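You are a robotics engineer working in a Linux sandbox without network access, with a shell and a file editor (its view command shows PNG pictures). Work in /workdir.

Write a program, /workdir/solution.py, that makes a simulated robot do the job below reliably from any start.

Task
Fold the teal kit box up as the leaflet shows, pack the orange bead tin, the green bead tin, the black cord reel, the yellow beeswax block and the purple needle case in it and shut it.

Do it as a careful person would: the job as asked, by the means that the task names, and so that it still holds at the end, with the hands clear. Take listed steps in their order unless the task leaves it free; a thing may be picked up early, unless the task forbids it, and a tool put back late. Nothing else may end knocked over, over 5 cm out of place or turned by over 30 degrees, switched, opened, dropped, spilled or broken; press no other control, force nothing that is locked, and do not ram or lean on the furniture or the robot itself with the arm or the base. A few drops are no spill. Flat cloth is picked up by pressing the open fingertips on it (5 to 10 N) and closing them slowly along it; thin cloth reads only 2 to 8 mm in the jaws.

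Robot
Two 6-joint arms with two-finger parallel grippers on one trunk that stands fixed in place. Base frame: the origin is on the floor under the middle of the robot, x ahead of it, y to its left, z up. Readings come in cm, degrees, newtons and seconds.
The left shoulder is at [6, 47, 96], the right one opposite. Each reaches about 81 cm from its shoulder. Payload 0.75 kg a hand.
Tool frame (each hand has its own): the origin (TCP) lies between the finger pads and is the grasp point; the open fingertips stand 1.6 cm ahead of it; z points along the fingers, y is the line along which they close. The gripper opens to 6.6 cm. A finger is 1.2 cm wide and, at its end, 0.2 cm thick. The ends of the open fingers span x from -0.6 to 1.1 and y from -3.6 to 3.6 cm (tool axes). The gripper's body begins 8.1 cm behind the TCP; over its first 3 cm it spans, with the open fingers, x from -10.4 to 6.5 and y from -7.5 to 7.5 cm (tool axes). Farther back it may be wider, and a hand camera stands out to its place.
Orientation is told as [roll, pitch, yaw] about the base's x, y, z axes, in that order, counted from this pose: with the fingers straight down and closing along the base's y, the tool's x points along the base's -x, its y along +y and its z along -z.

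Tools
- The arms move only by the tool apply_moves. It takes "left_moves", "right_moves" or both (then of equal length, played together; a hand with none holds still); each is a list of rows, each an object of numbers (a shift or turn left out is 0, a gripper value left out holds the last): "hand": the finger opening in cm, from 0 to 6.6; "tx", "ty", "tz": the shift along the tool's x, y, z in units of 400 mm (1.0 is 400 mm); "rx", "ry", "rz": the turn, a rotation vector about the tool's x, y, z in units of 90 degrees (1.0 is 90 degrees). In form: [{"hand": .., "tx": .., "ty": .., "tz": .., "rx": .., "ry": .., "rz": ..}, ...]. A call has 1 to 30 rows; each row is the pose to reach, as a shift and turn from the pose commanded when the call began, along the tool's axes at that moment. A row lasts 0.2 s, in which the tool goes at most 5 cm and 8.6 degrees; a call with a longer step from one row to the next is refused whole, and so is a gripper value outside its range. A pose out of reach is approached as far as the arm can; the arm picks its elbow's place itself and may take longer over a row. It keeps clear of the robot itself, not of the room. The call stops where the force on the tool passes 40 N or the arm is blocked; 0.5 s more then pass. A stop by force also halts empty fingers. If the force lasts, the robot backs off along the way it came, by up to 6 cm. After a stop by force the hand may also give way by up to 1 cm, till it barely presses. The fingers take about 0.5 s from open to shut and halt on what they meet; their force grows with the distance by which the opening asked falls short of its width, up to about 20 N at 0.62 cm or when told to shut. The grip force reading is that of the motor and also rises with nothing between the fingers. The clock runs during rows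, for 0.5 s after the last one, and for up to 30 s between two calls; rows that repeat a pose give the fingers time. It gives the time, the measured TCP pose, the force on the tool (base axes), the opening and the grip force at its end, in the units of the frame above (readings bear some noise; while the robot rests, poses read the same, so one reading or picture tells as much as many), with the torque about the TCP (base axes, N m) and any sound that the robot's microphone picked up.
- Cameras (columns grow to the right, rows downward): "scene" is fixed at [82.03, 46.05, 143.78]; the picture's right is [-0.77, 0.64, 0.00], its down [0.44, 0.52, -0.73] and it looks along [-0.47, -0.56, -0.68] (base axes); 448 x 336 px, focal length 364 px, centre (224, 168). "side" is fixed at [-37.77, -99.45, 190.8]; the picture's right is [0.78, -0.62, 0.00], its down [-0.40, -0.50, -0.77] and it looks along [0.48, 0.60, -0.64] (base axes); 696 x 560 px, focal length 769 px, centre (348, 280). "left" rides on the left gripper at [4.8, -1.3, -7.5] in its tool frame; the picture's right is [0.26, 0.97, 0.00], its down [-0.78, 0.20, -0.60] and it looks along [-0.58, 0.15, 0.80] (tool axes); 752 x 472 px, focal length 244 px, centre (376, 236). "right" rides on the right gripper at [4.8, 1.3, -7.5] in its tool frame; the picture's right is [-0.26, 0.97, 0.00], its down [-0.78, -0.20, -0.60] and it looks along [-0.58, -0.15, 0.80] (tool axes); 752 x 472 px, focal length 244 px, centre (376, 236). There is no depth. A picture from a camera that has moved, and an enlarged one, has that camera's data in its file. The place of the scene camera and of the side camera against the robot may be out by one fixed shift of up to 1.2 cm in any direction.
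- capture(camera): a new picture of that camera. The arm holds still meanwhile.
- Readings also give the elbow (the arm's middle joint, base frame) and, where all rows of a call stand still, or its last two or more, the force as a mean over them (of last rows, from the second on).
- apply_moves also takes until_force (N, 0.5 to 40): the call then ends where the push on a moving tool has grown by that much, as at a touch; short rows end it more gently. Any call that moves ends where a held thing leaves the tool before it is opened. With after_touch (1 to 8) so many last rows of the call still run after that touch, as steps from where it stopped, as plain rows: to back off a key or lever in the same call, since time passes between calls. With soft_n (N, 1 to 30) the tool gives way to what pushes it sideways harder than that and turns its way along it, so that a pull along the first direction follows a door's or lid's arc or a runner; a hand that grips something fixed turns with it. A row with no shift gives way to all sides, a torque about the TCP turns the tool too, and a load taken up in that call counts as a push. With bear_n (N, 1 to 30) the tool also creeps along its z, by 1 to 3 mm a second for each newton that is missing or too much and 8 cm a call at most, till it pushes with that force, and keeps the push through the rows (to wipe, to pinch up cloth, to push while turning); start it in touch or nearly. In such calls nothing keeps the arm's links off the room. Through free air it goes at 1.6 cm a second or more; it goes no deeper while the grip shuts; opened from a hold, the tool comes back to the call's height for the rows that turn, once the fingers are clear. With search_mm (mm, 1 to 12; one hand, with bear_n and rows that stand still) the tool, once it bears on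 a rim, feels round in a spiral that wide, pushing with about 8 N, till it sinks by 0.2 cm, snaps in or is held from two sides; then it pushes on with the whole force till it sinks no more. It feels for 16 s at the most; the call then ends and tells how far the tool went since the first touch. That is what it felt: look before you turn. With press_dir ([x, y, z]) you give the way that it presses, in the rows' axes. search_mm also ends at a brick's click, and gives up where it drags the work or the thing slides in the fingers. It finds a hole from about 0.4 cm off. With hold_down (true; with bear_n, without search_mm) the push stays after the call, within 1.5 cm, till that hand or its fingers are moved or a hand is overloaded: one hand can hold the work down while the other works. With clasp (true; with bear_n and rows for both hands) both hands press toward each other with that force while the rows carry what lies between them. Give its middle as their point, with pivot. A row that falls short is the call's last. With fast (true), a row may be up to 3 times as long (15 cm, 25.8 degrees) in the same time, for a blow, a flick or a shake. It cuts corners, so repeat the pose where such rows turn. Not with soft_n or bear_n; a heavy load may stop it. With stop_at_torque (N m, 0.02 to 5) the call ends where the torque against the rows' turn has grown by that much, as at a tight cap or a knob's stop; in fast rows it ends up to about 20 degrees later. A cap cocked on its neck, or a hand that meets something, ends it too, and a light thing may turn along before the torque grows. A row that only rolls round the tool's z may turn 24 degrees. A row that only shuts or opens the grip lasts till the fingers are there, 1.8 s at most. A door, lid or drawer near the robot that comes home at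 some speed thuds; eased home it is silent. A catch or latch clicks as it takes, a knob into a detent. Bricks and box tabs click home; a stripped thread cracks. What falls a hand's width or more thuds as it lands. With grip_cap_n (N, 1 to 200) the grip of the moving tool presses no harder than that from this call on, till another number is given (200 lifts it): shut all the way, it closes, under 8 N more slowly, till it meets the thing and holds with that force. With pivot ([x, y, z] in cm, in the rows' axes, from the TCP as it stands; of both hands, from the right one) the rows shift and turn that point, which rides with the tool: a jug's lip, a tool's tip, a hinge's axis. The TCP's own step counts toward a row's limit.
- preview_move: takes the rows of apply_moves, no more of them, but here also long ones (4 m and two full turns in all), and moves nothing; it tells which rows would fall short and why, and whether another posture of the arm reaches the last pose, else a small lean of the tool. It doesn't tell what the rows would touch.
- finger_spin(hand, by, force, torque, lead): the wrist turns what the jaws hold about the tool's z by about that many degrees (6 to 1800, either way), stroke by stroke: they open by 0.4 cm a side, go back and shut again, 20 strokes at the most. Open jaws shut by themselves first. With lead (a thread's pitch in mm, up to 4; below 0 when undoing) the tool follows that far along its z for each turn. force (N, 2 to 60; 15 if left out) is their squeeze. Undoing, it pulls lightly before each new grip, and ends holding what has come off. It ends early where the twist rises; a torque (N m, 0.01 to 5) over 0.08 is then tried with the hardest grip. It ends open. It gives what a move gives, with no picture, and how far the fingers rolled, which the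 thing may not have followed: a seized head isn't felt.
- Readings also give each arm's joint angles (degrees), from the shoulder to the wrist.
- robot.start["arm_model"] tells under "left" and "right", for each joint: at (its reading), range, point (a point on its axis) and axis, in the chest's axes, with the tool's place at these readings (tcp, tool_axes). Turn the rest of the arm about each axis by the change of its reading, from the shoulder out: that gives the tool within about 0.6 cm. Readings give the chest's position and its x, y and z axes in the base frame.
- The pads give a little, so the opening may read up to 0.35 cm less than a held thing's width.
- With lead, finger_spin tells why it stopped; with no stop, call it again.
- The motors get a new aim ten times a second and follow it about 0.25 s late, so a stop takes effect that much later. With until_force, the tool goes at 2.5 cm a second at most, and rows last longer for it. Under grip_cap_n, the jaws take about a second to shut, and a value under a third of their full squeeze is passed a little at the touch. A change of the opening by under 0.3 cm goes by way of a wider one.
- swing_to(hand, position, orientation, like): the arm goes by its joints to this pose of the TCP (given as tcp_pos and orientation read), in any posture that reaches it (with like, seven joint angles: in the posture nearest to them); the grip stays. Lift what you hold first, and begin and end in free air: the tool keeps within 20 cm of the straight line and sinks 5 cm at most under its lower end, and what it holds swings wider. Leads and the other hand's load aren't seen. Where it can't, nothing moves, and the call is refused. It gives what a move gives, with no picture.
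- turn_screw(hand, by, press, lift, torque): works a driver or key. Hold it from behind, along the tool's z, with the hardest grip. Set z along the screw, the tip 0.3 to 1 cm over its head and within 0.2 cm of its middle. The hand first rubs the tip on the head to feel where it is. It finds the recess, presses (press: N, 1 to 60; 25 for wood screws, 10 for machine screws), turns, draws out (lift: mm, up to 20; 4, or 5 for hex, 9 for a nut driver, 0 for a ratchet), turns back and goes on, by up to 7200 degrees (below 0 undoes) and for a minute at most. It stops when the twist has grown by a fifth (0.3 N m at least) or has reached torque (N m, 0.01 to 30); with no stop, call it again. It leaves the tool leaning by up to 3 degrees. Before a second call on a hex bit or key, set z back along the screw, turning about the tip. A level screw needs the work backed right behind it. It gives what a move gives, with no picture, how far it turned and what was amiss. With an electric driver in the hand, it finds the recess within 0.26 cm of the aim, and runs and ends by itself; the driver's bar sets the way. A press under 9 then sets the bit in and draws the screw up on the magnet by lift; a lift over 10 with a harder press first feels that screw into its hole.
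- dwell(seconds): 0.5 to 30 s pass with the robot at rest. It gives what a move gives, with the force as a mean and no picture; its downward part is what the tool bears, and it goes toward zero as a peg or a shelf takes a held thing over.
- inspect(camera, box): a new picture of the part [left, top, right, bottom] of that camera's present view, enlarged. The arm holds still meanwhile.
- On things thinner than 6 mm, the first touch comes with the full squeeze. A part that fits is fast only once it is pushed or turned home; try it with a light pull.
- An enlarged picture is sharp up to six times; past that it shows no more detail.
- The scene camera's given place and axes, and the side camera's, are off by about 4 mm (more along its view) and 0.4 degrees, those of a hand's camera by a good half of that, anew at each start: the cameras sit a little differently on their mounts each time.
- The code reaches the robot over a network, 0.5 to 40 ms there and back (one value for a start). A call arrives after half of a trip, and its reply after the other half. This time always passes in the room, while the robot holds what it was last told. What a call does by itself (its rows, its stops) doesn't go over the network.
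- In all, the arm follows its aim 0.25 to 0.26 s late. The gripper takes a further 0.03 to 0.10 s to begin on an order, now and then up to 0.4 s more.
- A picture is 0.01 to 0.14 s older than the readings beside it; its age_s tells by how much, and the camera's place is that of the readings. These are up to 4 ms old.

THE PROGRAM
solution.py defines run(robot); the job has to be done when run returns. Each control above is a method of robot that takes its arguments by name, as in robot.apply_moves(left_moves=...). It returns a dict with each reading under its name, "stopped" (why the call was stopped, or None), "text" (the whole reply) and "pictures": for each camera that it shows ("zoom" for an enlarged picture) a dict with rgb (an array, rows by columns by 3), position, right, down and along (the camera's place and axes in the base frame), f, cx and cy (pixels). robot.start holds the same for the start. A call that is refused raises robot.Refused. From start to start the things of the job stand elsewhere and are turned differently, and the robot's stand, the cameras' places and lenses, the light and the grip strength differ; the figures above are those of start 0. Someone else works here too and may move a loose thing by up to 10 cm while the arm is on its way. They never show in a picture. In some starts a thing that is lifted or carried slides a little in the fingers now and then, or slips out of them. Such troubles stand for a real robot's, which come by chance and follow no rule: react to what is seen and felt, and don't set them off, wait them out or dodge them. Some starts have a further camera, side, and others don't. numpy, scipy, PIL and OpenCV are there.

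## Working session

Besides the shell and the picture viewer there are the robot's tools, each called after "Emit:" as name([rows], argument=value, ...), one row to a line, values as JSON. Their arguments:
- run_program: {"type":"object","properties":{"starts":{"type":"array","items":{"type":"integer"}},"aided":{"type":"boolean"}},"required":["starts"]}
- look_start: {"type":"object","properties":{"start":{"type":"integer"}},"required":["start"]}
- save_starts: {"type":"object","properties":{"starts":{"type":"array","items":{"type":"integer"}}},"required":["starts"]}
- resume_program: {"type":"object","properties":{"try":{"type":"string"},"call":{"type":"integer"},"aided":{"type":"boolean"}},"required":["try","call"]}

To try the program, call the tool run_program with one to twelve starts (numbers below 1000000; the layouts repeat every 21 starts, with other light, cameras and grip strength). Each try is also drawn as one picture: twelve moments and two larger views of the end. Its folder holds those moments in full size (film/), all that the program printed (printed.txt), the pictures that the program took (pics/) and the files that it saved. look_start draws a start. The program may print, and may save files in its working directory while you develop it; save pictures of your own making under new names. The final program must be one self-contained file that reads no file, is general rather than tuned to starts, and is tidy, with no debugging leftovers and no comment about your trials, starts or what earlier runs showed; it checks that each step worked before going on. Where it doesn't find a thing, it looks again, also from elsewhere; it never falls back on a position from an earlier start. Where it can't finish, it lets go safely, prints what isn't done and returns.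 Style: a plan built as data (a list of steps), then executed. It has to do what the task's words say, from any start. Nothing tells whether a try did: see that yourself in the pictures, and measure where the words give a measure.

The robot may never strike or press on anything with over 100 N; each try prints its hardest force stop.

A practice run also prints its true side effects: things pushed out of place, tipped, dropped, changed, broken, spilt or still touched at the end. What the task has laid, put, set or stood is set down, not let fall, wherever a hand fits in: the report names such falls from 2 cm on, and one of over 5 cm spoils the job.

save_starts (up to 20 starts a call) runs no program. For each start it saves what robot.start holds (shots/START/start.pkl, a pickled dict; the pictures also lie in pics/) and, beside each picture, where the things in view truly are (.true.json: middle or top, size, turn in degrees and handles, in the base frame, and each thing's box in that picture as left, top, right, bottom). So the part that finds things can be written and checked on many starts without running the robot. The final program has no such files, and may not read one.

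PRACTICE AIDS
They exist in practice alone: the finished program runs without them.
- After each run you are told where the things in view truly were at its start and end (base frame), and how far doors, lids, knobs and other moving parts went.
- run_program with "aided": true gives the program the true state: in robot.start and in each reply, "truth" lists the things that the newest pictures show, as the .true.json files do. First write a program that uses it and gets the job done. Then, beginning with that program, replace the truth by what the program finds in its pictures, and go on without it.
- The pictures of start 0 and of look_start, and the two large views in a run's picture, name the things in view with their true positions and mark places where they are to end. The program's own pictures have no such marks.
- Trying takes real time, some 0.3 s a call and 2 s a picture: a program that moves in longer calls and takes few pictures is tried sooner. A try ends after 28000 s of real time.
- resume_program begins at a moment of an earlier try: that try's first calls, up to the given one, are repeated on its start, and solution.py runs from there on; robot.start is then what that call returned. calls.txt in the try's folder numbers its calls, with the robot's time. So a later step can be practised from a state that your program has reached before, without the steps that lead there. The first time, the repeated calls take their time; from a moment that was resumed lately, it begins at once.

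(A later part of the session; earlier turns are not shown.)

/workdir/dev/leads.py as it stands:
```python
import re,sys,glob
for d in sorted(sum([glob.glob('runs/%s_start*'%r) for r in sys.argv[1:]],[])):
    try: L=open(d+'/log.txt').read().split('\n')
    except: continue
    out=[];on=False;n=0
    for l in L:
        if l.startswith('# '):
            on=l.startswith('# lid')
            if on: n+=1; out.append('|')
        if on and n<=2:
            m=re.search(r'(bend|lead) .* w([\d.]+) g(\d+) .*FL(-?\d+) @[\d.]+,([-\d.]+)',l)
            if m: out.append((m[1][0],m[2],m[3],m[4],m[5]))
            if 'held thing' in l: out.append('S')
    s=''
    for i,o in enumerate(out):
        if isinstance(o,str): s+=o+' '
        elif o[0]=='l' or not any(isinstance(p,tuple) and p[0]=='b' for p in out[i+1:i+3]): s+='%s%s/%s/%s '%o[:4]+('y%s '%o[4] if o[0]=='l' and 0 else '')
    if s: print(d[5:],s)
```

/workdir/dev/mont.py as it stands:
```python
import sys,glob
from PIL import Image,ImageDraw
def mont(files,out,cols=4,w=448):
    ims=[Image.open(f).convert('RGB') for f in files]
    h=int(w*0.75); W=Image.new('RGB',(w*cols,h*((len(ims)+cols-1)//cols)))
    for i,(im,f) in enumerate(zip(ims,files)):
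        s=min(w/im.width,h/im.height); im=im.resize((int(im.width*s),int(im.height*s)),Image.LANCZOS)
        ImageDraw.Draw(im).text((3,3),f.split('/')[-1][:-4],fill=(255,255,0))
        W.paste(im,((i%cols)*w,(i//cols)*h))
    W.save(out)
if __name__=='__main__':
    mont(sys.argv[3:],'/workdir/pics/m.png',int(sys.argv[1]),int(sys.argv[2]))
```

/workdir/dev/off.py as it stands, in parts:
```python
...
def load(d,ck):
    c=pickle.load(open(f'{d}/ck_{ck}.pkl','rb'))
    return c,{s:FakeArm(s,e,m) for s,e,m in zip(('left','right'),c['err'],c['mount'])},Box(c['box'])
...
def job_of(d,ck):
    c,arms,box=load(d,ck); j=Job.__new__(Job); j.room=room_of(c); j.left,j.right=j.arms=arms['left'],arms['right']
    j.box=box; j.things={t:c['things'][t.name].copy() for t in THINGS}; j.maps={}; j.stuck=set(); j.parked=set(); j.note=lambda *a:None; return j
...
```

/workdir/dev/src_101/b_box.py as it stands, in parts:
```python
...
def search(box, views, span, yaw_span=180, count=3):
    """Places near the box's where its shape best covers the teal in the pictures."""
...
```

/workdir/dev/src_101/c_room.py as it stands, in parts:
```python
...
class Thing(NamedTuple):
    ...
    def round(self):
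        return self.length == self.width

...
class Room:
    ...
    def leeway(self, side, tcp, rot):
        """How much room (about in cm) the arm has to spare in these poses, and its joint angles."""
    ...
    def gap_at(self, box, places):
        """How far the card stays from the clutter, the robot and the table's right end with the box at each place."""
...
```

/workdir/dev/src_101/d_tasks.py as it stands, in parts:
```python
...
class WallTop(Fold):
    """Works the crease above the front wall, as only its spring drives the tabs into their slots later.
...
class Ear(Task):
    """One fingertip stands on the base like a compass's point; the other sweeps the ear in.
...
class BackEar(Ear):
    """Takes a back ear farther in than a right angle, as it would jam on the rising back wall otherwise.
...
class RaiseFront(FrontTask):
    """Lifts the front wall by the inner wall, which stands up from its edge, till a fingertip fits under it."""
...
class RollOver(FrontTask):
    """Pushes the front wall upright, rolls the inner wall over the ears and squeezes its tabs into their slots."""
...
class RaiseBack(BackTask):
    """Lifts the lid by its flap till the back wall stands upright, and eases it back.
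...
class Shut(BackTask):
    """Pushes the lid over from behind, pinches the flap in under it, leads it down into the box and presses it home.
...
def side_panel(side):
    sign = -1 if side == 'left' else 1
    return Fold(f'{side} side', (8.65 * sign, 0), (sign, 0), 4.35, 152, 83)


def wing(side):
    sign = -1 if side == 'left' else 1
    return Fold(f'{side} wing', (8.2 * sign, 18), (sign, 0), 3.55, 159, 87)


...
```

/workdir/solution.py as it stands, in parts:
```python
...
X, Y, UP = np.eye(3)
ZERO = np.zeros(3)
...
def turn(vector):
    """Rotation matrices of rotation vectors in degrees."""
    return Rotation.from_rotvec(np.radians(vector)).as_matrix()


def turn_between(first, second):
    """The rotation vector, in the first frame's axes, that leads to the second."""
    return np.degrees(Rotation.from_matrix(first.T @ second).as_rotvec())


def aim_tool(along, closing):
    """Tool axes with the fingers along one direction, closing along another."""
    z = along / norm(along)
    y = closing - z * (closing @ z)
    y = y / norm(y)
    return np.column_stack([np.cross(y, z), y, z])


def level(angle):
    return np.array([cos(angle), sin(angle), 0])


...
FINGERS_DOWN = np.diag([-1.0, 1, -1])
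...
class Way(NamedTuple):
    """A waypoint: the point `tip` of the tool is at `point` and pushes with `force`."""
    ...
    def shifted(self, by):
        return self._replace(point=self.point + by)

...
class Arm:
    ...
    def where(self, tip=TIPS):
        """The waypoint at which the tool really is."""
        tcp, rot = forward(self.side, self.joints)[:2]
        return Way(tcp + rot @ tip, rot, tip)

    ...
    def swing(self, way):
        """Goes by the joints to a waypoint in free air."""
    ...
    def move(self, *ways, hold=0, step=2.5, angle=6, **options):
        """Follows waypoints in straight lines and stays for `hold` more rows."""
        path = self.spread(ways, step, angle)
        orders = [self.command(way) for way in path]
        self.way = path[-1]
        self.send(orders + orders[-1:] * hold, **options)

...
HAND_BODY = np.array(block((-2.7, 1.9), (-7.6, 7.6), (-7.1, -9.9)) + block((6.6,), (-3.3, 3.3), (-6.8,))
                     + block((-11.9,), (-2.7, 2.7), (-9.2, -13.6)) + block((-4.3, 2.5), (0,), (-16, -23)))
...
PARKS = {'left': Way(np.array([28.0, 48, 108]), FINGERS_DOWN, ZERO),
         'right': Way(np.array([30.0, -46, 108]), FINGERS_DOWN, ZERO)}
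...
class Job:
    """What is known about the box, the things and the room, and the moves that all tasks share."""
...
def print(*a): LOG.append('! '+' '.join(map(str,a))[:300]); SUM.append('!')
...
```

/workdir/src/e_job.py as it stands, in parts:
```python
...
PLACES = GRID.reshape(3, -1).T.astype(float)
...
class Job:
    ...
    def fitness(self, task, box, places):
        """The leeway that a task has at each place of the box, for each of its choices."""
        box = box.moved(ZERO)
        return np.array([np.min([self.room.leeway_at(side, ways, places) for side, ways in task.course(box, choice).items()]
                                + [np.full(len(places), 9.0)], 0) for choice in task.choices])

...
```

View /workdir/pics/m.png

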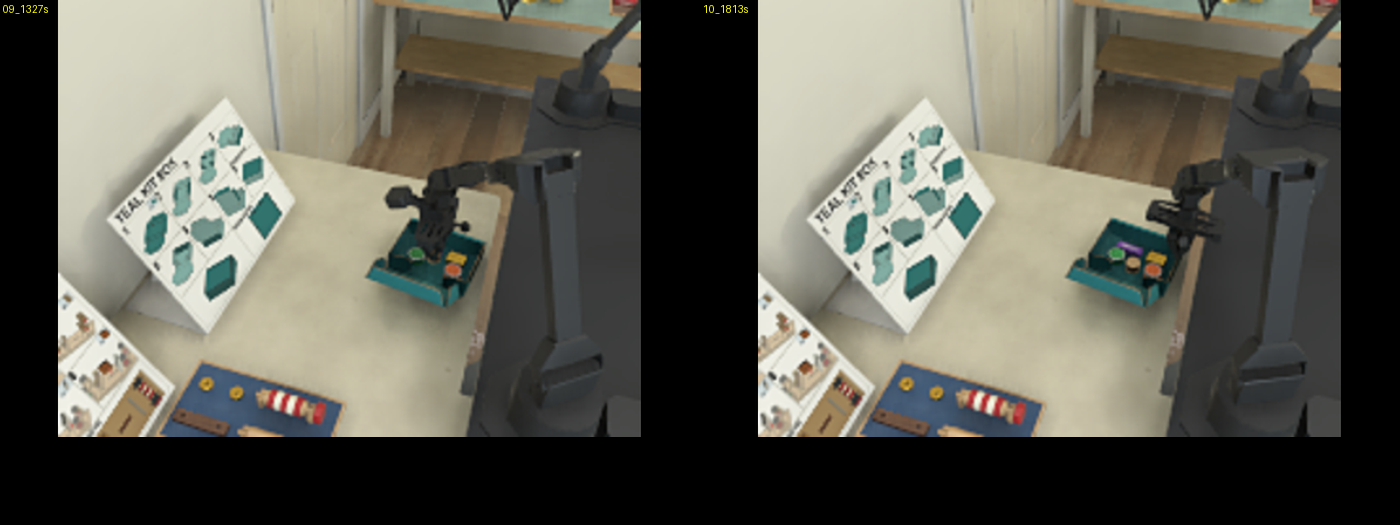

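```bash
cd /workdir && sed -n 126,200p src/c_room.py; cat src/*.py > solution.py; cat >> solution.py <<'EOF'

def run(robot):
    job=Job(robot); arm=job.left
    for x,y,yaw,z in ((22.6,13.2,-8,80),(22.6,13.2,172,80),(24.5,13.2,-8,80)):
        R=turn(UP*yaw)@aim_tool(-UP,X)
        w=Way(np.array([x,y,z-2.0]),R)
        try:
            arm.swing(w.shifted(UP*7)); t=arm.reply['time']
            arm.move(w.shifted(UP*4),w,hold=1)
            print(x,yaw,round(arm.reply['time']-t,2),arm.where().point.round(1),job.room.leeway('left',w.tcp,w.rot),list(arm.reply)[:30] if yaw==-8 and x<23 else '',arm.reply['text'][:420])
            arm.move(w.shifted(UP*9),hold=2); print('up',arm.where().point.round(1))
        except Trouble as e: print(e)
EOF
```

```text
TABLE_EDGE, PLATFORM_EDGE, PLATFORM_TOP, MAST_FRONT = 24.5, 20.3, 83.3, 13.0
LEAFLET_SLOPE, CLUTTER_HEIGHT = 0.3, 9.0
MAP_CORNER, MAP_CELL, MAP_SHAPE = np.array([10.0, -40.0]), 0.25, (300, 440)
MAP_POINTS = grid_points(MAP_CORNER, MAP_SHAPE, MAP_CELL, 0)


def lookup(image, points):
    cells = ((points[..., :2] - MAP_CORNER) / MAP_CELL + 0.5).astype(int)
    return image[np.clip(cells[..., 0], 0, MAP_SHAPE[0] - 1), np.clip(cells[..., 1], 0, MAP_SHAPE[1] - 1)]


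def distance_to(points, others):
    return KDTree(others[:, :2]).query(points[..., :2])[0]


class Room:
    """What stands in the way of the hands and of the box."""

    def __init__(self):
        self.to_clutter, self.far_edge = np.full(MAP_SHAPE, 50.0), np.full(MAP_SHAPE, 63.0)
        self.table, self.usable, self.rightmost = None, None, -24.0

    def chart(self, views, box):
        """Maps the bare table, the floor round it and whatever large stands behind the box and to its left."""
        x, y = MAP_POINTS[..., 0], MAP_POINTS[..., 1]
        to_box = distance_to(MAP_POINTS, box.points(FACES))
        top = TopView(views, MAP_POINTS, MAP_POINTS[(to_box > 2.5) & (to_box < 5.5) & (x > 25)][::9])
        white = (top.vivid > 0.06) & (abs(top.hue - 105) < 50) & (x > 60)
        odd = (top.odd | white | ~top.seen) & (to_box > 1.8)
        labels = ndimage.label(ndimage.binary_closing(odd & ((x > 63) | (x > 28) & (y > 22)), iterations=2))[0]
        clutter = (np.bincount(labels.ravel()) * MAP_CELL ** 2 > 45)[labels] & (labels > 0)
        self.to_clutter = ndimage.distance_transform_edt(~clutter) * MAP_CELL
        edge = np.where(clutter & (x > 60), x, 76).min(0)
        self.far_edge = np.tile(ndimage.minimum_filter1d(edge, int(10 / MAP_CELL)), (MAP_SHAPE[0], 1))
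        floor = cv2.morphologyEx(np.uint8(ndimage.binary_closing(top.odd & (to_box > 1.8), iterations=2)), cv2.MORPH_OPEN, np.uint8(disc(15) > 0))
        self.usable = (self.to_clutter > 1.5) & (floor == 0) & (x > 22) & (y > -32)
        self.table = MAP_POINTS[~odd & (x > 25) & (x < 62) & (y > -24) & (self.to_clutter > 2)][::23]

    def bare(self, box):
        """Points of the table that the box doesn't cover."""
        return self.table[distance_to(self.table, box.points(FACES)) > 4]

    def leeway(self, side, tcp, rot):
        """How much room (about in cm) the arm has to spare in these poses, and its joint angles."""
        q, stretch = inverse(side, tcp, rot)
        body = tcp[..., None, :] + HAND_BODY @ np.swapaxes(rot, -1, -2)
        x, height = body[..., 0], body[..., 2] - TABLE
        room = np.minimum.reduce([np.maximum(x - PLATFORM_EDGE, body[..., 2] - PLATFORM_TOP), x - MAST_FRONT,
                                  lookup(self.far_edge, body) + LEAFLET_SLOPE * height - x,
                                  np.maximum(lookup(self.to_clutter, body) - 1, height - CLUTTER_HEIGHT)]).min(-1)
        joints = np.degrees(np.minimum(q - JOINT_LOW, JOINT_HIGH - q)).min(-1) / 5
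        on_top = np.maximum(tcp[..., 0] - TABLE_EDGE, tcp[..., 2] - TABLE - 3)
        return np.minimum.reduce([room, joints, on_top, 58.8 - stretch, stretch - 25]), q

    def leeway_at(self, side, ways, places):
        """The least leeway along waypoints that belong to something at the origin, at each place of it."""
        axes, origins = turn(places[:, 2:] * UP), places * [1, 1, 0]
        least, joints = np.full(len(places), 9.0), np.full((len(places), 6), np.nan)
        for way in ways:
            i = np.flatnonzero(least > -2)
            if len(i):
                room, q = self.leeway(side, origins[i] + axes[i] @ way.tcp, axes[i] @ way.rot)
                least[i] = np.minimum(least[i], np.where((abs(q - joints[i]) > 2.6).any(1), -9, room))
                joints[i] = q
        return least

    def clearance(self, side, tcps, rots, box, floor=3.0):
        """The leeway in each pose of a way through free air, over the table's things and the box."""
        room, q = self.leeway(side, tcps, rots)
        hand = tcps[:, None] + WHOLE_HAND @ np.swapaxes(rots, -1, -2)
        height = hand[..., 2] - TABLE
        room = np.minimum(room, height.min(1) - floor)
        room = np.minimum(room, np.maximum(lookup(self.to_clutter, hand) - 0.5, height - CLUTTER_HEIGHT).min(1))
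        if box:
            room = np.minimum(room, KDTree(box.points(FACES)).query(hand)[0].min(1) - 1.2)
```

Emit:
run_program(starts=[48], aided=true)

```text
start 48: the program ran to its end; ended at 17 s after 9 calls; force stops 0; side effects: none; picture: runs/102_start48/film.png
truly, at the start (base frame, cm): teal kit box middle [31.4, 16.9, 74.1], turned -77.0 degrees; orange bead tin middle [27.1, -2.7, 75.0], turned 76.0 degrees; teal kit box inside top [31.5, 17.0, 74.3], turned -77.0 degrees; green bead tin middle [58.4, -7.2, 75.0], turned -66.0 degrees; black cord reel middle [35.0, -1.8, 75.1], turned 1.0 degrees; yellow beeswax block middle [49.3, 0.8, 74.9], turned -68.0 degrees; purple needle case middle [49.7, -5.7, 74.8], turned -168.0 degrees; teal kit box back wall middle [39.7, 18.9, 74.1], turned to -0.0 degrees (shut 90.0, open 0.0); teal kit box left back ear middle [37.2, 29.4, 74.1], turned to 0.0 degrees (shut 90.0, open 0.0); teal kit box left lid wing middle [45.6, 30.4, 74.1], turned to 0.0 degrees (shut 90.0, open 0.0); teal kit box lid middle [47.6, 20.8, 74.1], turned to -0.0 degrees (shut 90.0, open 0.0); teal kit box left side middle [28.9, 27.4, 74.1], turned to 0.0 degrees (shut 90.0, open 0.0); teal kit box lid flap middle [55.0, 22.5, 74.1], turned to 0.0 degrees (shut 90.0, open 0.0); teal kit box right lid wing middle [50.1, 11.3, 74.1], turned to 0.0 degrees (shut 90.0, open 0.0); teal kit box right back ear middle [42.2, 8.4, 74.1], turned to 0.0 degrees (shut 90.0, open 0.0); teal kit box right side middle [33.9, 6.4, 74.1], turned to 0.0 degrees (shut 90.0, open 0.0)
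truly, at the end (base frame, cm): teal kit box middle [31.4, 16.9, 74.1], turned -77.0 degrees; orange bead tin middle [27.1, -2.7, 75.0], turned 76.0 degrees; teal kit box inside top [31.5, 17.0, 74.3], turned -77.0 degrees; green bead tin middle [58.4, -7.2, 75.0], turned -66.0 degrees; black cord reel middle [35.0, -1.8, 75.1], turned 1.0 degrees; yellow beeswax block middle [49.3, 0.8, 74.9], turned -68.0 degrees; purple needle case middle [49.7, -5.7, 74.8], turned -168.0 degrees; teal kit box front wall middle [23.0, 14.9, 74.1], turned to -0.0 degrees (shut 90.0, open 0.0); teal kit box wall top middle [20.6, 14.4, 74.1], turned to -0.0 degrees (shut 90.0, open 0.0); teal kit box inner wall middle [18.2, 13.8, 74.1], turned to -0.0 degrees (shut 90.0, open 0.0); teal kit box right front ear middle [25.3, 4.4, 74.1], turned to -0.0 degrees (shut 90.0, open 0.0); teal kit box right side middle [33.9, 6.4, 74.1], turned to 0.0 degrees (shut 90.0, open 0.0); teal kit box left front ear middle [20.3, 25.4, 74.1], turned to -0.0 degrees (shut 90.0, open 0.0); teal kit box left side middle [28.9, 27.4, 74.1], turned to 0.0 degrees (shut 90.0, open 0.0); teal kit box back wall middle [39.7, 18.9, 74.1], turned to -0.0 degrees (shut 90.0, open 0.0); teal kit box right back ear middle [42.2, 8.4, 74.1], turned to 0.0 degrees (shut 90.0, open 0.0)
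truly, parts that move: teal kit box back wall turns from 90 (shut) to 0 (open) degrees: -0 at the start, -0 to -0 on the way, -0 at the end; teal kit box left back ear turns from 90 (shut) to 0 (open) degrees: 0 at the start, 0 to 0 on the way, 0 at the end; teal kit box left lid wing turns from 90 (shut) to 0 (open) degrees: 0 at the start, 0 to 0 on the way, 0 at the end; teal kit box lid turns from 90 (shut) to 0 (open) degrees: -0 at the start, -0 to -0 on the way, -0 at the end; teal kit box left side turns from 90 (shut) to 0 (open) degrees: 0 at the start, 0 to 0 on the way, 0 at the end; teal kit box lid flap turns from 90 (shut) to 0 (open) degrees: 0 at the start, 0 to 0 on the way, 0 at the end; teal kit box right lid wing turns from 90 (shut) to 0 (open) degrees: 0 at the start, 0 to 0 on the way, 0 at the end; teal kit box right back ear turns from 90 (shut) to 0 (open) degrees: 0 at the start, 0 to 0 on the way, 0 at the end
22.6 -8 1.1 [22.6 13.2 80.8] (np.float64(1.6981953049718914), array([-1.11427449,  0.39363702,  1.98875365,  0.        ,  0.75920198,
        0.59614818])) ['stopped', 'text', 'time', 'left_tcp_pos', 'left_orientation', 'left_contact_force', 'left_wrist_torque', 'left_gripper_width', 'left_gripper_force', 'left_joint angles', 'left_elbow', 'left hand out of reach, approached as far as the arm can', 'right_tcp_pos', 'right_orientation', 'right_contact_force', 'right_wrist_torque', 'right_gripper_width', 'right_gripper_force', 'right_joint angles', 'right_elbow', "left joints allow a turn about the tool's z of", 'chest position', 'chest axes', 'truth', 'pictures'] time: 2.7
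left_tcp_pos: [22.57, 13.22, 82.48]
left_orientation: [-0.2, 0.2, -98.0]
left_contact_force: [0.8, -1.6, 2.6]
left_wrist_torque: [0.08, 0.02, 0.02]
left_gripper_width: 6.6
left_gripper_force: 0.2
left_joint angles: [63.8, 18.9, 0.0, 112.9, 0.0, 48.5, -34.2]
left_elbow: [12.8, 33.2, 122.39]
left hand out of reach, approached as far as the arm can: row 3 (row 3: the arm would meet the robot's body; short by 0
up [22.5 13.1 90.1]
22.6 172 1.4 [22.6 13.2 80. ] (np.float64(1.8095337857399443), array([-1.11427449,  0.39363702,  1.98875365,  0.        ,  0.75920198,
       -2.54544447]))  time: 8.8
left_tcp_pos: [22.62, 13.16, 81.7]
left_orientation: [0.2, -0.3, 81.5]
left_contact_force: [-0.3, -1.1, 3.6]
left_wrist_torque: [0.09, 0.1, -0.08]
left_gripper_width: 6.6
left_gripper_force: 0.0
left_joint angles: [63.8, 20.1, 0.0, 113.0, 0.0, 47.3, 145.2]
left_elbow: [12.98, 32.68, 122.12]
left hand out of reach, approached as far as the arm can: row 4 (row 4: the arm would meet the robot's body; short by 
up [22.7 13.3 89.3]
24.5 -8 1.5 [24.5 13.2 77.8] (np.float64(2.6899999999999977), array([-1.06999973,  0.41392972,  1.95164526,  0.        ,  0.77601767,
        0.64042294]))  time: 15.0
left_tcp_pos: [24.48, 13.18, 79.52]
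left_orientation: [-0.1, 0.0, -97.4]
left_contact_force: [0.1, -1.8, 2.6]
left_wrist_torque: [0.08, 0.03, -0.01]
left_gripper_width: 6.6
left_gripper_force: 0.0
left_joint angles: [61.3, 24.0, 0.0, 111.7, 0.1, 44.4, -36.2]
left_elbow: [14.5, 31.48, 121.0]
right_tcp_pos: [33.21, -11.8, 101.26]
right_orientation: [-0.9, 1.0, 0.3]
right_contact_force: [-0.3, 0.7, -0.4]
righ
up [24.6 13.1 87.1]
```

```bash
cd /workdir && cat src/*.py > solution.py; cat >> solution.py <<'EOF'

def run(robot):
    import pickle
    job=Job(robot); out=[]; rng=np.random.default_rng(0)
    for arm in job.arms:
      arm.swing(Way(np.array([34,14 if arm.side=='left' else -14,98.]),turn(UP*(-90 if arm.side=='left' else 90))@FINGERS_DOWN,ZERO))
      tcp,rot=arm.sent.point,arm.sent.rot; n=0
      while n<(170 if arm.side=='left' else 70):
        R=turn(level(rng.uniform(0,360))*rng.choice([0,10,25,40]))@turn(UP*rng.uniform(-180,180))@FINGERS_DOWN
        p=np.array([rng.uniform(20,34),rng.uniform(-5,35) if arm.side=='left' else rng.uniform(-20,14),92.])
        P=p-UP*np.arange(0,18.1,.75)[:,None]
        room=job.room.leeway(arm.side,P,np.tile(R,(len(P),1,1)))[0]
        body=P[-1]+HAND_BODY@R.T
        if room[0]<1 or body[:,0].min()>21.5: continue
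        n+=1
        spin=turn_between(rot,R)/90
        rows=[dict(zip(('tx','ty','tz','rx','ry','rz'),map(float,(*(rot.T@(q-tcp)/40),*spin)))) for q in P]
        try: r=robot.preview_move(**{arm.side+'_moves':rows})
        except robot.Refused as e: r={'text':str(e)}
        out.append((arm.side,P,R,room,r['text']))
      arm.swing(PARKS[arm.side])
    pickle.dump(out,open('probe.pkl','wb'))
    w=Way(np.array([22.6,13.2,78]),turn(UP*-8)@aim_tool(-UP,X)); arm=job.left
    arm.swing(w.shifted(UP*7)); arm.move(w.shifted(UP*4),w,hold=1); print([(k,v) for k,v in arm.reply.items() if 'reach' in k])
EOF
```

```text
(no output)
```

Emit:
run_program(starts=[48], aided=true)

```text
start 48: the program ran to its end; ended at 11 s after 246 calls; force stops 0; side effects: none; picture: runs/103_start48/film.png
truly, at the start (base frame, cm): teal kit box middle [31.4, 16.9, 74.1], turned -77.0 degrees; orange bead tin middle [27.1, -2.7, 75.0], turned 76.0 degrees; teal kit box inside top [31.5, 17.0, 74.3], turned -77.0 degrees; green bead tin middle [58.4, -7.2, 75.0], turned -66.0 degrees; black cord reel middle [35.0, -1.8, 75.1], turned 1.0 degrees; yellow beeswax block middle [49.3, 0.8, 74.9], turned -68.0 degrees; purple needle case middle [49.7, -5.7, 74.8], turned -168.0 degrees; teal kit box back wall middle [39.7, 18.9, 74.1], turned to -0.0 degrees (shut 90.0, open 0.0); teal kit box left back ear middle [37.2, 29.4, 74.1], turned to 0.0 degrees (shut 90.0, open 0.0); teal kit box left lid wing middle [45.6, 30.4, 74.1], turned to 0.0 degrees (shut 90.0, open 0.0); teal kit box lid middle [47.6, 20.8, 74.1], turned to -0.0 degrees (shut 90.0, open 0.0); teal kit box left side middle [28.9, 27.4, 74.1], turned to 0.0 degrees (shut 90.0, open 0.0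); teal kit box lid flap middle [55.0, 22.5, 74.1], turned to 0.0 degrees (shut 90.0, open 0.0); teal kit box right lid wing middle [50.1, 11.3, 74.1], turned to 0.0 degrees (shut 90.0, open 0.0); teal kit box right back ear middle [42.2, 8.4, 74.1], turned to 0.0 degrees (shut 90.0, open 0.0); teal kit box right side middle [33.9, 6.4, 74.1], turned to 0.0 degrees (shut 90.0, open 0.0)
truly, at the end (base frame, cm): teal kit box middle [31.4, 16.9, 74.1], turned -77.0 degrees; orange bead tin middle [27.1, -2.7, 75.0], turned 76.0 degrees; teal kit box inside top [31.5, 17.0, 74.3], turned -77.0 degrees; green bead tin middle [58.4, -7.2, 75.0], turned -66.0 degrees; black cord reel middle [35.0, -1.8, 75.1], turned 1.0 degrees; yellow beeswax block middle [49.3, 0.8, 74.9], turned -68.0 degrees; purple needle case middle [49.7, -5.7, 74.8], turned -168.0 degrees; teal kit box front wall middle [23.0, 14.9, 74.1], turned to -0.0 degrees (shut 90.0, open 0.0); teal kit box wall top middle [20.6, 14.4, 74.1], turned to -0.0 degrees (shut 90.0, open 0.0); teal kit box inner wall middle [18.2, 13.8, 74.1], turned to -0.0 degrees (shut 90.0, open 0.0); teal kit box right front ear middle [25.3, 4.4, 74.1], turned to -0.0 degrees (shut 90.0, open 0.0); teal kit box left front ear middle [20.3, 25.4, 74.1], turned to -0.0 degrees (shut 90.0, open 0.0); teal kit box right side middle [33.9, 6.4, 74.1], turned to 0.0 degrees (shut 90.0, open 0.0); teal kit box left side middle [28.9, 27.4, 74.1], turned to 0.0 degrees (shut 90.0, open 0.0); teal kit box back wall middle [39.7, 18.9, 74.1], turned to -0.0 degrees (shut 90.0, open 0.0); teal kit box right back ear middle [42.2, 8.4, 74.1], turned to 0.0 degrees (shut 90.0, open 0.0)
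truly, parts that move: teal kit box back wall turns from 90 (shut) to 0 (open) degrees: -0 at the start, -0 to -0 on the way, -0 at the end; teal kit box left back ear turns from 90 (shut) to 0 (open) degrees: 0 at the start, 0 to 0 on the way, 0 at the end; teal kit box left lid wing turns from 90 (shut) to 0 (open) degrees: 0 at the start, 0 to 0 on the way, 0 at the end; teal kit box lid turns from 90 (shut) to 0 (open) degrees: -0 at the start, -0 to -0 on the way, -0 at the end; teal kit box left side turns from 90 (shut) to 0 (open) degrees: 0 at the start, 0 to 0 on the way, 0 at the end; teal kit box lid flap turns from 90 (shut) to 0 (open) degrees: 0 at the start, 0 to 0 on the way, 0 at the end; teal kit box right lid wing turns from 90 (shut) to 0 (open) degrees: 0 at the start, 0 to 0 on the way, 0 at the end; teal kit box right back ear turns from 90 (shut) to 0 (open) degrees: 0 at the start, 0 to 0 on the way, 0 at the end
[('left hand out of reach, approached as far as the arm can', "row 3 (row 3: the arm would meet the robot's body; short by 0.8 cm and 0.0 degrees)")]
```

```bash
cd /workdir && cat runs/103_start48/printed.txt | cut -c1-600; cat > /tmp/t2.py <<'EOF'
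exec(open('/workdir/dev/off.py').read())
out=pickle.load(open('runs/103_start48/probe.pkl','rb'))
for o in out[:4]: print(o[4][:400],'\n')
EOF
python3 /tmp/t2.py
```

```text
[('left hand out of reach, approached as far as the arm can', "row 3 (row 3: the arm would meet the robot's body; short by 0.8 cm and 0.0 degrees)")]
every row is in reach 

left hand would fall short: row 18, 19, 20, 21, 22, 23, 24, 25 (row 18: the arm would meet the robot's body; short by 0.4 cm and 0.0 degrees; no clear posture reaches the last pose from here; it does with the tool turned by [-12.0, 8.0, 0.0] degrees about the base axes) 

every row is in reach 

every row is in reach 
```

```bash
cd /workdir && cat > /tmp/t2.py <<'EOF'
exec(open('/workdir/dev/off.py').read())
out=pickle.load(open('runs/103_start48/probe.pkl','rb'))
rows=[]
for side,P,R,room,text in out:
    m=re.search(r'short: row (\d+)',text); k=int(m[1])-1 if m else None
    why=re.search(r'row \d+: ([^;]*)',text); why=why[1][:22] if why else text[:22]
    if k is None: 
        rows.append((side,'ok',P[-1],R,room[-1])); continue
    rows.append((side,why,P[k],R,room[k]))
from collections import Counter
print(Counter((r[0],r[1]) for r in rows))
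for side,why,p,R,room in sorted(rows,key=lambda r:-r[4]):
    if why!='ok' and room>0.0 or why=='ok' and room<-1:
        b=p+HAND_BODY@R.T; i=np.argmin(np.maximum(b[:,0]-20.3,b[:,2]-83.3))
        print(side[0],why[:20],p.round(1),'room %.1f'%room,'tilt %.0f'%np.degrees(np.arccos(-R[2,2])),HAND_BODY[i],b[i].round(1),'minx %.1f'%b[:,0].min())
EOF
python3 /tmp/t2.py | cut -c1-150 | head -90
```

```text
Counter({('left', 'ok'): 109, ('left', 'the arm would meet the'): 48, ('right', 'ok'): 45, ('right', 'the arm would meet the'): 18, ('left', 'joint 6 
l joint 6 at its end ( [27.2 32.2 92. ] room 5.4 tilt 25 [ 6.6 -3.3 -6.8] [31.  23.5 95.3] minx 19.8
l joint 6 at its end ( [25.8 24.4 92. ] room 4.8 tilt 10 [-2.7 -7.6 -7.1] [32.6 29.9 98.2] minx 17.8
l joint 6 at its end ( [26.7 17.  92. ] room 4.1 tilt 0 [ 6.6 -3.3 -6.8] [30.7 10.7 98.8] minx 18.9
l joint 6 at its end ( [26.9 12.4 92. ] room 4.0 tilt 25 [-2.7 -7.6 -7.1] [33.9 20.  95. ] minx 21.4
r joint 6 at its end ( [ 29.  -16.4  92. ] room 4.0 tilt 10 [-2.7  7.6 -7.1] [ 35.5 -22.2  98.4] minx 20.7
l joint 6 at its end ( [28.3 16.6 92. ] room 3.9 tilt 10 [-2.7  7.6 -7.1] [19.6 19.4 97.6] minx 19.1
r joint 6 at its end ( [ 31.4 -11.8  92. ] room 3.4 tilt 40 [-11.9   2.7  -9.2] [ 22.6 -24.1  94.4] minx 20.1
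l the arm would meet t [21.7  3.5 81.5] room 3.0 tilt 10 [ 6.6 -3.3 -6.8] [20.7 -3.6 88.5] minx 16.0
r the arm would meet t [20.1 -8.4 83.8] room 3.0 tilt 25 [-11.9  -2.7  -9.2] [ 26.7 -21.   89.2] minx 16.0
l the arm would meet t [22.8 11.7 80. ] room 2.8 tilt 0 [ 6.6 -3.3 -6.8] [20.9  4.6 86.8] minx 15.8
l the arm would meet t [22.7 29.5 80. ] room 2.8 tilt 10 [-2.7 -7.6 -7.1] [16.6 24.6 87.4] minx 15.8
l joint 6 at its end ( [23.5  6.8 92. ] room 2.7 tilt 25 [-2.7 -7.6 -7.1] [32.1 12.2 95.4] minx 19.1
r joint 6 at its end ( [ 25. -11.  92.] room 2.4 tilt 25 [ 6.6  3.3 -6.8] [30.5 -3.2 95. ] minx 19.1
l the arm would meet t [20.1 25.5 83. ] room 2.4 tilt 25 [ 6.6 -3.3 -6.8] [22.  16.6 87.3] minx 15.4
l joint 6 at its end ( [24.3  5.8 92. ] room 2.3 tilt 10 [-2.7 -7.6 -7.1] [31.5 10.8 98.2] minx 16.5
l the arm would meet t [22.8 -1.4 79.2] room 2.2 tilt 0 [ 6.6 -3.3 -6.8] [15.5 -0.4 86. ] minx 15.5
r the arm would meet t [ 23.8 -13.5  79.2] room 2.2 tilt 0 [ 6.6  3.3 -6.8] [ 17.8 -17.8  86. ] minx 16.2
r the arm would meet t [23.4 -4.2 79.2] room 2.2 tilt 0 [ 6.6 -3.3 -6.8] [ 22.1 -11.4  86. ] minx 16.1
l the arm would meet t [21.9  7.5 82.2] room 2.2 tilt 10 [ 6.6 -3.3 -6.8] [23.7 -0.5 88.1] minx 15.2
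l the arm would meet t [22.8 -1.6 80.8] room 2.1 tilt 0 [ 6.6  3.3 -6.8] [19.3 -8.1 87.6] minx 15.1
r joint 6 at its end ( [24.7 -1.1 92. ] room 2.1 tilt 10 [ 6.6  3.3 -6.8] [29.2  6.1 97.4] minx 17.7
r the arm would meet t [22.1 -6.4 82.2] room 2.0 tilt 10 [-11.9  -2.7  -9.2] [22.8  6.9 89.8] minx 15.0
l the arm would meet t [26.6 -3.8 91.2] room 1.9 tilt 0 [ 6.6 -3.3 -6.8] [ 28. -11.  98.] minx 18.7
r the arm would meet t [22.   0.8 80.8] room 1.8 tilt 0 [ 6.6 -3.3 -6.8] [14.8  2.  87.6] minx 14.8
r joint 6 at its end ( [29.7 -4.  92. ] room 1.6 tilt 10 [ 6.6 -3.3 -6.8] [27.4  4.1 97.4] minx 21.5
r the arm would meet t [22.6 -9.  80. ] room 1.5 tilt 10 [-11.9  -2.7  -9.2] [19.   3.8 87.5] minx 14.5
l the arm would meet t [22.  11.2 78.5] room 1.5 tilt 0 [ 6.6 -3.3 -6.8] [14.6 10.4 85.3] minx 14.6
r the arm would meet t [23.7 -6.4 78.5] room 1.5 tilt 0 [ 6.6 -3.3 -6.8] [ 21.6 -13.4  85.3] minx 16.8
l the arm would meet t [22.6 21.9 82.2] room 1.4 tilt 25 [-2.7 -7.6 -7.1] [16.6 13.9 86. ] minx 14.4
l the arm would meet t [23.2 13.1 80. ] room 1.2 tilt 0 [-2.7 -7.6 -7.1] [15.4 15.3 87.1] minx 14.2
l the arm would meet t [21.1 16.4 80. ] room 1.1 tilt 25 [-11.9   2.7  -9.2] [17.5  3.9 88.1] minx 14.1
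l the arm would meet t [20.4 23.8 83. ] room 1.1 tilt 40 [ 6.6 -3.3 -6.8] [18.4 14.  84.4] minx 14.4
l the arm would meet t [27.9 -3.9 92. ] room 1.1 tilt 0 [ 6.6 -3.3 -6.8] [20.7 -5.5 98.8] minx 20.7
l joint 6 at its end ( [23.4 24.9 92. ] room 1.1 tilt 10 [-2.7  7.6 -7.1] [14.6 27.3 97.6] minx 14.1
r the arm would meet t [20.3  4.3 84.5] room 1.1 tilt 25 [ 6.6  3.3 -6.8] [21.7 -5.  88. ] minx 14.1
l the arm would meet t [25.2  3.5 92. ] room 1.1 tilt 25 [ 6.6 -3.3 -6.8] [28.2 -5.6 95.2] minx 19.1
l the arm would meet t [22.5 10.5 80. ] room 1.1 tilt 25 [ 6.6  3.3 -6.8] [20.   1.8 84.4] minx 16.2
l joint 6 at its end ( [26.7  2.9 92. ] room 1.0 tilt 0 [ 6.6 -3.3 -6.8] [31.3 -2.9 98.8] minx 18.7
l the arm would meet t [30.6  4.1 92. ] room 1.0 tilt 25 [-2.7  7.6 -7.1] [30.7 -6.1 95.1] minx 17.6
l the arm would meet t [22.3 23.9 81.5] room 1.0 tilt 10 [ 6.6  3.3 -6.8] [21.5 32.3 86.9] minx 14.9
l the arm would meet t [24.1 18.  77.8] room 0.8 tilt 0 [-2.7 -7.6 -7.1] [16.1 18.6 84.8] minx 16.1
r the arm would meet t [ 24.2 -14.7  77.8] room 0.8 tilt 0 [-2.7  7.6 -7.1] [ 16.1 -15.3  84.8] minx 16.1
l the arm would meet t [22.4 27.9 81.5] room 0.7 tilt nan [ 6.6 -3.3 -6.8] [20.8 20.7 88.3] minx 15.3
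l the arm would meet t [24.1 29.4 77.8] room 0.3 tilt 0 [-2.7 -7.6 -7.1] [16.1 30.  84.8] minx 16.1
l ok [23.5 20.5 74. ] room -1.0 tilt 25 [ 6.6 -3.3 -6.8] [19.4 13.9 80.3] minx 18.6
l ok [27.8 -2.8 74. ] room -1.1 tilt 10 [ 1.9 -7.6 -7.1] [19.2 -5.3 79.6] minx 18.8
l ok [26.   5.5 74. ] room -1.1 tilt 25 [ 6.6  3.3 -6.8] [19.2  4.5 81.3] minx 19.2
l ok [27.3 -1.4 74. ] room -1.1 tilt 25 [ 6.6  3.3 -6.8] [19.2  2.8 77.9] minx 19.2
l ok [24.8  2.5 74. ] room -1.2 tilt 10 [-2.7 -7.6 -7.1] [19.1  8.2 81.1] minx 14.6
l ok [24.3 34.9 74. ] room -1.2 tilt 10 [ 6.6  3.3 -6.8] [19.1 31.  81.7] minx 18.3
l ok [23.3 25.  74. ] room -1.2 tilt 40 [ 6.6 -3.3 -6.8] [19.6 22.  82.8] minx 19.6
r ok [26.2 -2.1 74. ] room -1.2 tilt 10 [ 1.9 -7.6 -7.1] [19.1 -1.6 81.8] minx 19.1
l ok [25.9 30.1 74. ] room -1.3 tilt 10 [ 6.6 -3.3 -6.8] [19.  26.3 80.2] minx 19.0
l ok [23.2 26.1 74. ] room -1.3 tilt 40 [ 6.6  3.3 -6.8] [20.3 31.5 82. ] minx 20.3
l ok [26.8 35.  74. ] room -1.3 tilt 0 [ 1.9  7.6 -7.1] [19.  34.7 81.1] minx 19.0
r ok [23.1  6.  74. ] room -1.4 tilt 40 [ 6.6  3.3 -6.8] [21.3  2.3 83.2] minx 21.3
l ok [27.1 26.6 74. ] room -1.5 tilt 10 [ 6.6 -3.3 -6.8] [18.8 25.3 79.5] minx 18.8
r ok [26.1 -0.5 74. ] room -1.5 tilt 0 [ 6.6  3.3 -6.8] [18.8 -2.  80.8] minx 18.8
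l ok [26.6  5.6 74. ] room -1.5 tilt 0 [ 1.9 -7.6 -7.1] [18.8  4.7 81.1] minx 18.8
l ok [25.7  5.5 74. ] room -1.5 tilt 0 [ 6.6 -3.3 -6.8] [18.8  2.8 80.8] minx 18.8
l ok [23.4 23.8 74. ] room -1.5 tilt 10 [ 6.6 -3.3 -6.8] [17.4 21.9 81.8] minx 17.4
l ok [30.6 12.4 74. ] room -1.5 tilt 40 [ 1.9 -7.6 -9.9] [18.8 10.2 77.8] minx 18.1
r ok [23.  -5.7 74. ] room -1.5 tilt 40 [ 6.6  3.3 -6.8] [18.5 -9.5 82.1] minx 18.5
l ok [27.5  8.2 74. ] room -1.5 tilt 10 [ 1.9 -7.6 -7.1] [18.8  8.3 80. ] minx 18.4
r ok [ 33.5 -16.2  74. ] room -1.6 tilt 40 [-11.9   2.7 -13.6] [ 17.3 -12.5  81.7] minx 17.3
r ok [22.9  4.9 74. ] room -1.6 tilt 10 [ 6.6  3.3 -6.8] [16.9  3.6 81.9] minx 16.9
l ok [25.1 18.1 74. ] room -1.6 tilt 10 [ 1.9 -7.6 -7.1] [18.  19.7 81.7] minx 18.0
r ok [ 26.1 -13.6  74. ] room -1.6 tilt 0 [ 6.6 -3.3 -6.8] [ 18.7 -14.2  80.8] minx 18.7
l ok [29.9 27.8 74. ] room -1.6 tilt 10 [-11.9  -2.7  -9.2] [18.7 20.5 81.4] minx 17.9
l ok [29.3 31.  74. ] room -1.6 tilt 25 [ 1.9 -7.6 -9.9] [18.7 27.4 79.7] minx 18.7
l ok [27.4 21.1 74. ] room -1.7 tilt 10 [ 1.9 -7.6 -7.1] [18.6 20.1 79.8] minx 18.2
r ok [22.8 -7.8 74. ] room -1.7 tilt 40 [ 6.6  3.3 -6.8] [ 19.5 -14.5  80.7] minx 19.5
l ok [27.4 27.8 74. ] room -1.7 tilt 25 [ 1.9  7.6 -7.1] [19.3 29.3 80.6] minx 19.2
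r ok [ 24.  -10.2  74. ] room -1.8 tilt 10 [ 6.6  3.3 -6.8] [ 17.4 -10.9  81.5] minx 17.4
l ok [27.3 13.5 74. ] room -1.8 tilt 10 [ 1.9  7.6 -7.1] [18.5 12.8 79.8] minx 18.0
l ok [26.4 20.3 74. ] room -1.8 tilt 10 [ 1.9  7.6 -7.1] [18.5 19.9 81. ] minx 18.4
l ok [32.1 34.2 74. ] room -1.9 tilt 25 [-11.9  -2.7  -9.2] [18.4 32.7 80.7] minx 17.6
r ok [ 25.7 -10.7  74. ] room -1.9 tilt 0 [ 1.9 -7.6 -7.1] [ 18.4 -13.7  81.1] minx 18.4
l ok [24.7  1.5 74. ] room -1.9 tilt 40 [ 1.9  7.6 -7.1] [18.4  8.6 78.6] minx 18.4
l ok [22.6  4.7 74. ] room -1.9 tilt 25 [-2.7 -7.6 -7.1] [21.9 12.2 81.6] minx 15.4
r ok [26.2 -3.6 74. ] room -2.0 tilt 25 [ 1.9 -7.6 -7.1] [18.3 -8.7 79. ] minx 18.2
l ok [25.3 23.3 74. ] room -2.0 tilt 0 [ 6.6  3.3 -6.8] [18.3 21.1 80.8] minx 18.3
l ok [22.4 11.4 74. ] room -2.1 tilt 25 [-11.9   2.7  -9.2] [18.1 -0.6 82.4] minx 15.1
l ok [31.1 13.8 74. ] room -2.1 tilt 25 [-11.9   2.7  -9.2] [18.2 19.8 79.7] minx 16.5
r ok [33. -6. 74.] room -2.1 tilt 25 [-11.9   2.7 -13.6] [16.7 -1.9 81.2] minx 16.7
l ok [33.2 10.3 74. ] room -2.1 tilt 25 [-11.9   2.7 -13.6] [17.7 16.8 81.2] minx 17.7
l ok [25.9 33.5 74. ] room -2.2 tilt 0 [ 1.9 -7.6 -7.1] [18.  33.2 81.1] minx 18.0
l ok [25.7 15.3 74. ] room -2.2 tilt 0 [ 1.9 -7.6 -7.1] [17.9 15.8 81.1] minx 17.9
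r ok [ 25.5 -18.8  74. ] room -2.2 tilt 0 [ 1.9  7.6 -7.1] [ 17.7 -17.6  81.1] minx 17.7/tmp/t2.py:15: RuntimeWarning: invalid value encountered in arccos
  print(side[0],why[:20],p.round(1),'room %.1f'%room,'tilt %.0f'%np.degrees(np.arccos(-R[2,2])),HAND_BODY[i],b[i].round(1),'minx %.1f'%b[:,0].min())
```

```bash
cd /workdir && cat > /tmp/t2.py <<'EOF'
exec(open('/workdir/dev/off.py').read())
out=pickle.load(open('runs/103_start48/probe.pkl','rb'))
bad=[];good=[]
for side,P,R,room,text in out:
    m=re.search(r'short: row (\d+)',text); k=int(m[1])-1 if m else len(P)
    if k<2: continue
    if m and 'body' in text: bad.append((P[k]+HAND_BODY@R.T,room[k]))
    good+=[(P[i]+HAND_BODY@R.T,room[i]) for i in range(k) if room[i]>0.5]
for X0 in (13,15,15.5,16,16.5,17):
  for Z0 in (87,88,89,90,92,99):
    f=lambda b,r:min(r,np.maximum(b[:,0]-X0,b[:,2]-Z0).min())
    print(X0,Z0,'missed',sum(f(*x)>0.5 for x in bad),'lost',sum(f(*x)<0.5 for x in good),end=' | ')
  print()
for d in ('101_start48','101_start35','101_start43'):
  log=open(f'runs/{d}/log.txt').read()
  for name,T in (('left side',side_panel('left')),('left front ear',Ear('left','front')),('wall top',WallTop()),('front wall',RaiseFront()),('inner wall',RollOver()),('left wing',wing('left')),('left back ear',BackEar('left')),('back wall',RaiseBack()),('lid',Shut())):
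    ck=re.search(rf'^# {name} call (\d+)',log,re.M)[1]; j=job_of('runs/'+d,ck); n=[]
    for MAST_FRONT in (13,16.3):
        m=np.minimum(j.fitness(T,j.box,PLACES).max(0),j.room.gap_at(j.box,PLACES)+0.5); n.append(int((m>0.8).sum()))
    print(name,n,end='; ')
  print()
EOF
python3 /tmp/t2.py
```

```text
13 87 missed 25 lost 0 | 13 88 missed 25 lost 0 | 13 89 missed 25 lost 0 | 13 90 missed 25 lost 0 | 13 92 missed 25 lost 0 | 13 99 missed 25 lost 0 | 
15 87 missed 22 lost 56 | 15 88 missed 17 lost 92 | 15 89 missed 15 lost 134 | 15 90 missed 12 lost 176 | 15 92 missed 10 lost 287 | 15 99 missed 10 lost 668 | 
15.5 87 missed 21 lost 80 | 15.5 88 missed 13 lost 127 | 15.5 89 missed 12 lost 178 | 15.5 90 missed 9 lost 231 | 15.5 92 missed 7 lost 367 | 15.5 99 missed 6 lost 841 | 
16 87 missed 16 lost 101 | 16 88 missed 8 lost 162 | 16 89 missed 7 lost 230 | 16 90 missed 3 lost 297 | 16 92 missed 2 lost 462 | 16 99 missed 1 lost 1032 | 
16.5 87 missed 13 lost 139 | 16.5 88 missed 7 lost 219 | 16.5 89 missed 6 lost 299 | 16.5 90 missed 1 lost 380 | 16.5 92 missed 1 lost 583 | 16.5 99 missed 0 lost 1260 | 
17 87 missed 13 lost 171 | 17 88 missed 6 lost 266 | 17 89 missed 5 lost 358 | 17 90 missed 1 lost 452 | 17 92 missed 1 lost 679 | 17 99 missed 0 lost 1415 | 
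left side [905, 797]; left front ear [2276, 2115]; wall top [652, 543]; front wall [248, 237]; inner wall [265, 257]; left wing [791, 791]; left back ear [3734, 3191]; back wall [49, 49]; lid [109, 109]; 
left side [410, 242]; left front ear [953, 773]; wall top [126, 93]; front wall [190, 183]; inner wall [178, 175]; left wing [197, 197]; left back ear [1620, 1253]; back wall [3, 3]; lid [67, 67]; 
left side [535, 359]; left front ear [1327, 1197]; wall top [191, 148]; front wall [211, 205]; inner wall [202, 200]; left wing [369, 369]; left back ear [2275, 1891]; back wall [4, 4]; lid [90, 90]; 
```

```bash
cd /workdir && sed -n '746,760p' runs/101_start50/calls.txt | tr '\n' ';'; ls runs/101_start50/r*.png runs/101_start46/r*.png | tr '\n' ' '; python3 dev/leads.py 101; python3 dev/mont.py 2 752 runs/101_start50/r756.png runs/101_start46/r954.png runs/101_start50/r750.png runs/101_start46/r862.png
```

```text
746 1241.7 s apply_moves;747 1243.9 s apply_moves;748 1244.8 s apply_moves;749 1244.8 s capture;750 1247.0 s apply_moves;751 1249.3 s apply_moves;752 1251.5 s apply_moves;753 1252.4 s apply_moves;754 1255.0 s apply_moves;755 1255.0 s capture;756 1256.8 s apply_moves;757 1257.9 s apply_moves;758 1259.3 s apply_moves;759 1260.2 s apply_moves;760 1261.5 s apply_moves;runs/101_start46/r840.png runs/101_start46/r861.png runs/101_start46/r927.png runs/101_start46/r947.png runs/101_start46/r953.png runs/101_start46/r961.png runs/101_start50/r1006.png runs/101_start50/r729.png runs/101_start50/r749.png runs/101_start50/r755.png runs/101_start50/r763.png runs/101_start50/r814.png runs/101_start50/r834.png runs/101_start50/r894.png runs/101_start50/r915.png runs/101_start50/r940.png runs/101_start50/r960.png runs/101_start50/r986.png 101_start35 | b2.45/2/116 l2.55/3/128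 l2.62/3/120 l2.59/3/117 l2.55/2/116 
101_start38 | b2.26/3/126 l1.98/4/141 l1.95/3/137 l1.98/4/135 l1.98/4/134 
101_start43 | b2.46/3/128 l2.46/3/127 l2.46/3/126 l2.46/3/124 l2.46/2/122 
101_start46 | b2.46/4/124 l2.20/4/134 S l2.23/2/107 | b2.26/3/124 l2.00/4/130 l1.97/3/122 l1.97/3/119 l1.97/3/117 
101_start47 | b2.47/3/115 l2.47/3/133 l2.45/3/129 l2.45/3/128 l2.45/3/127 
101_start48 | | | | | | 
101_start49 | b2.19/3/119 l2.14/4/139 l2.14/4/138 l2.12/3/135 l2.12/3/134 
101_start50 | b2.42/2/127 l2.48/3/132 l2.48/2/131 l2.51/3/131 l1.74/13/157 | | | | | 
101_start51 | b2.44/1/122 l2.51/4/127 l2.50/3/127 l2.50/3/126 l2.50/4/125 
101_start52 | b2.46/1/120 l2.54/2/131 l2.59/3/128 l2.59/4/126 l2.59/3/126 Traceback (most recent call last):
  File "/workdir/dev/mont.py", line 12, in <module>
    mont(sys.argv[3:],'/workdir/pics/m.png',int(sys.argv[1]),int(sys.argv[2]))
    ~~~~^^^^^^^^^^^^^^^^^^^^^^^^^^^^^^^^^^^^^^^^^^^^^^^^^^^^^^^^^^^^^^^^^^^^^^
  File "/workdir/dev/mont.py", line 4, in mont
    ims=[Image.open(f).convert('RGB') for f in files]
         ~~~~~~~~~~^^^
    fp = builtins.open(filename, "rb")
FileNotFoundError: [Errno 2] No such file or directory: 'runs/101_start50/r756.png'
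```

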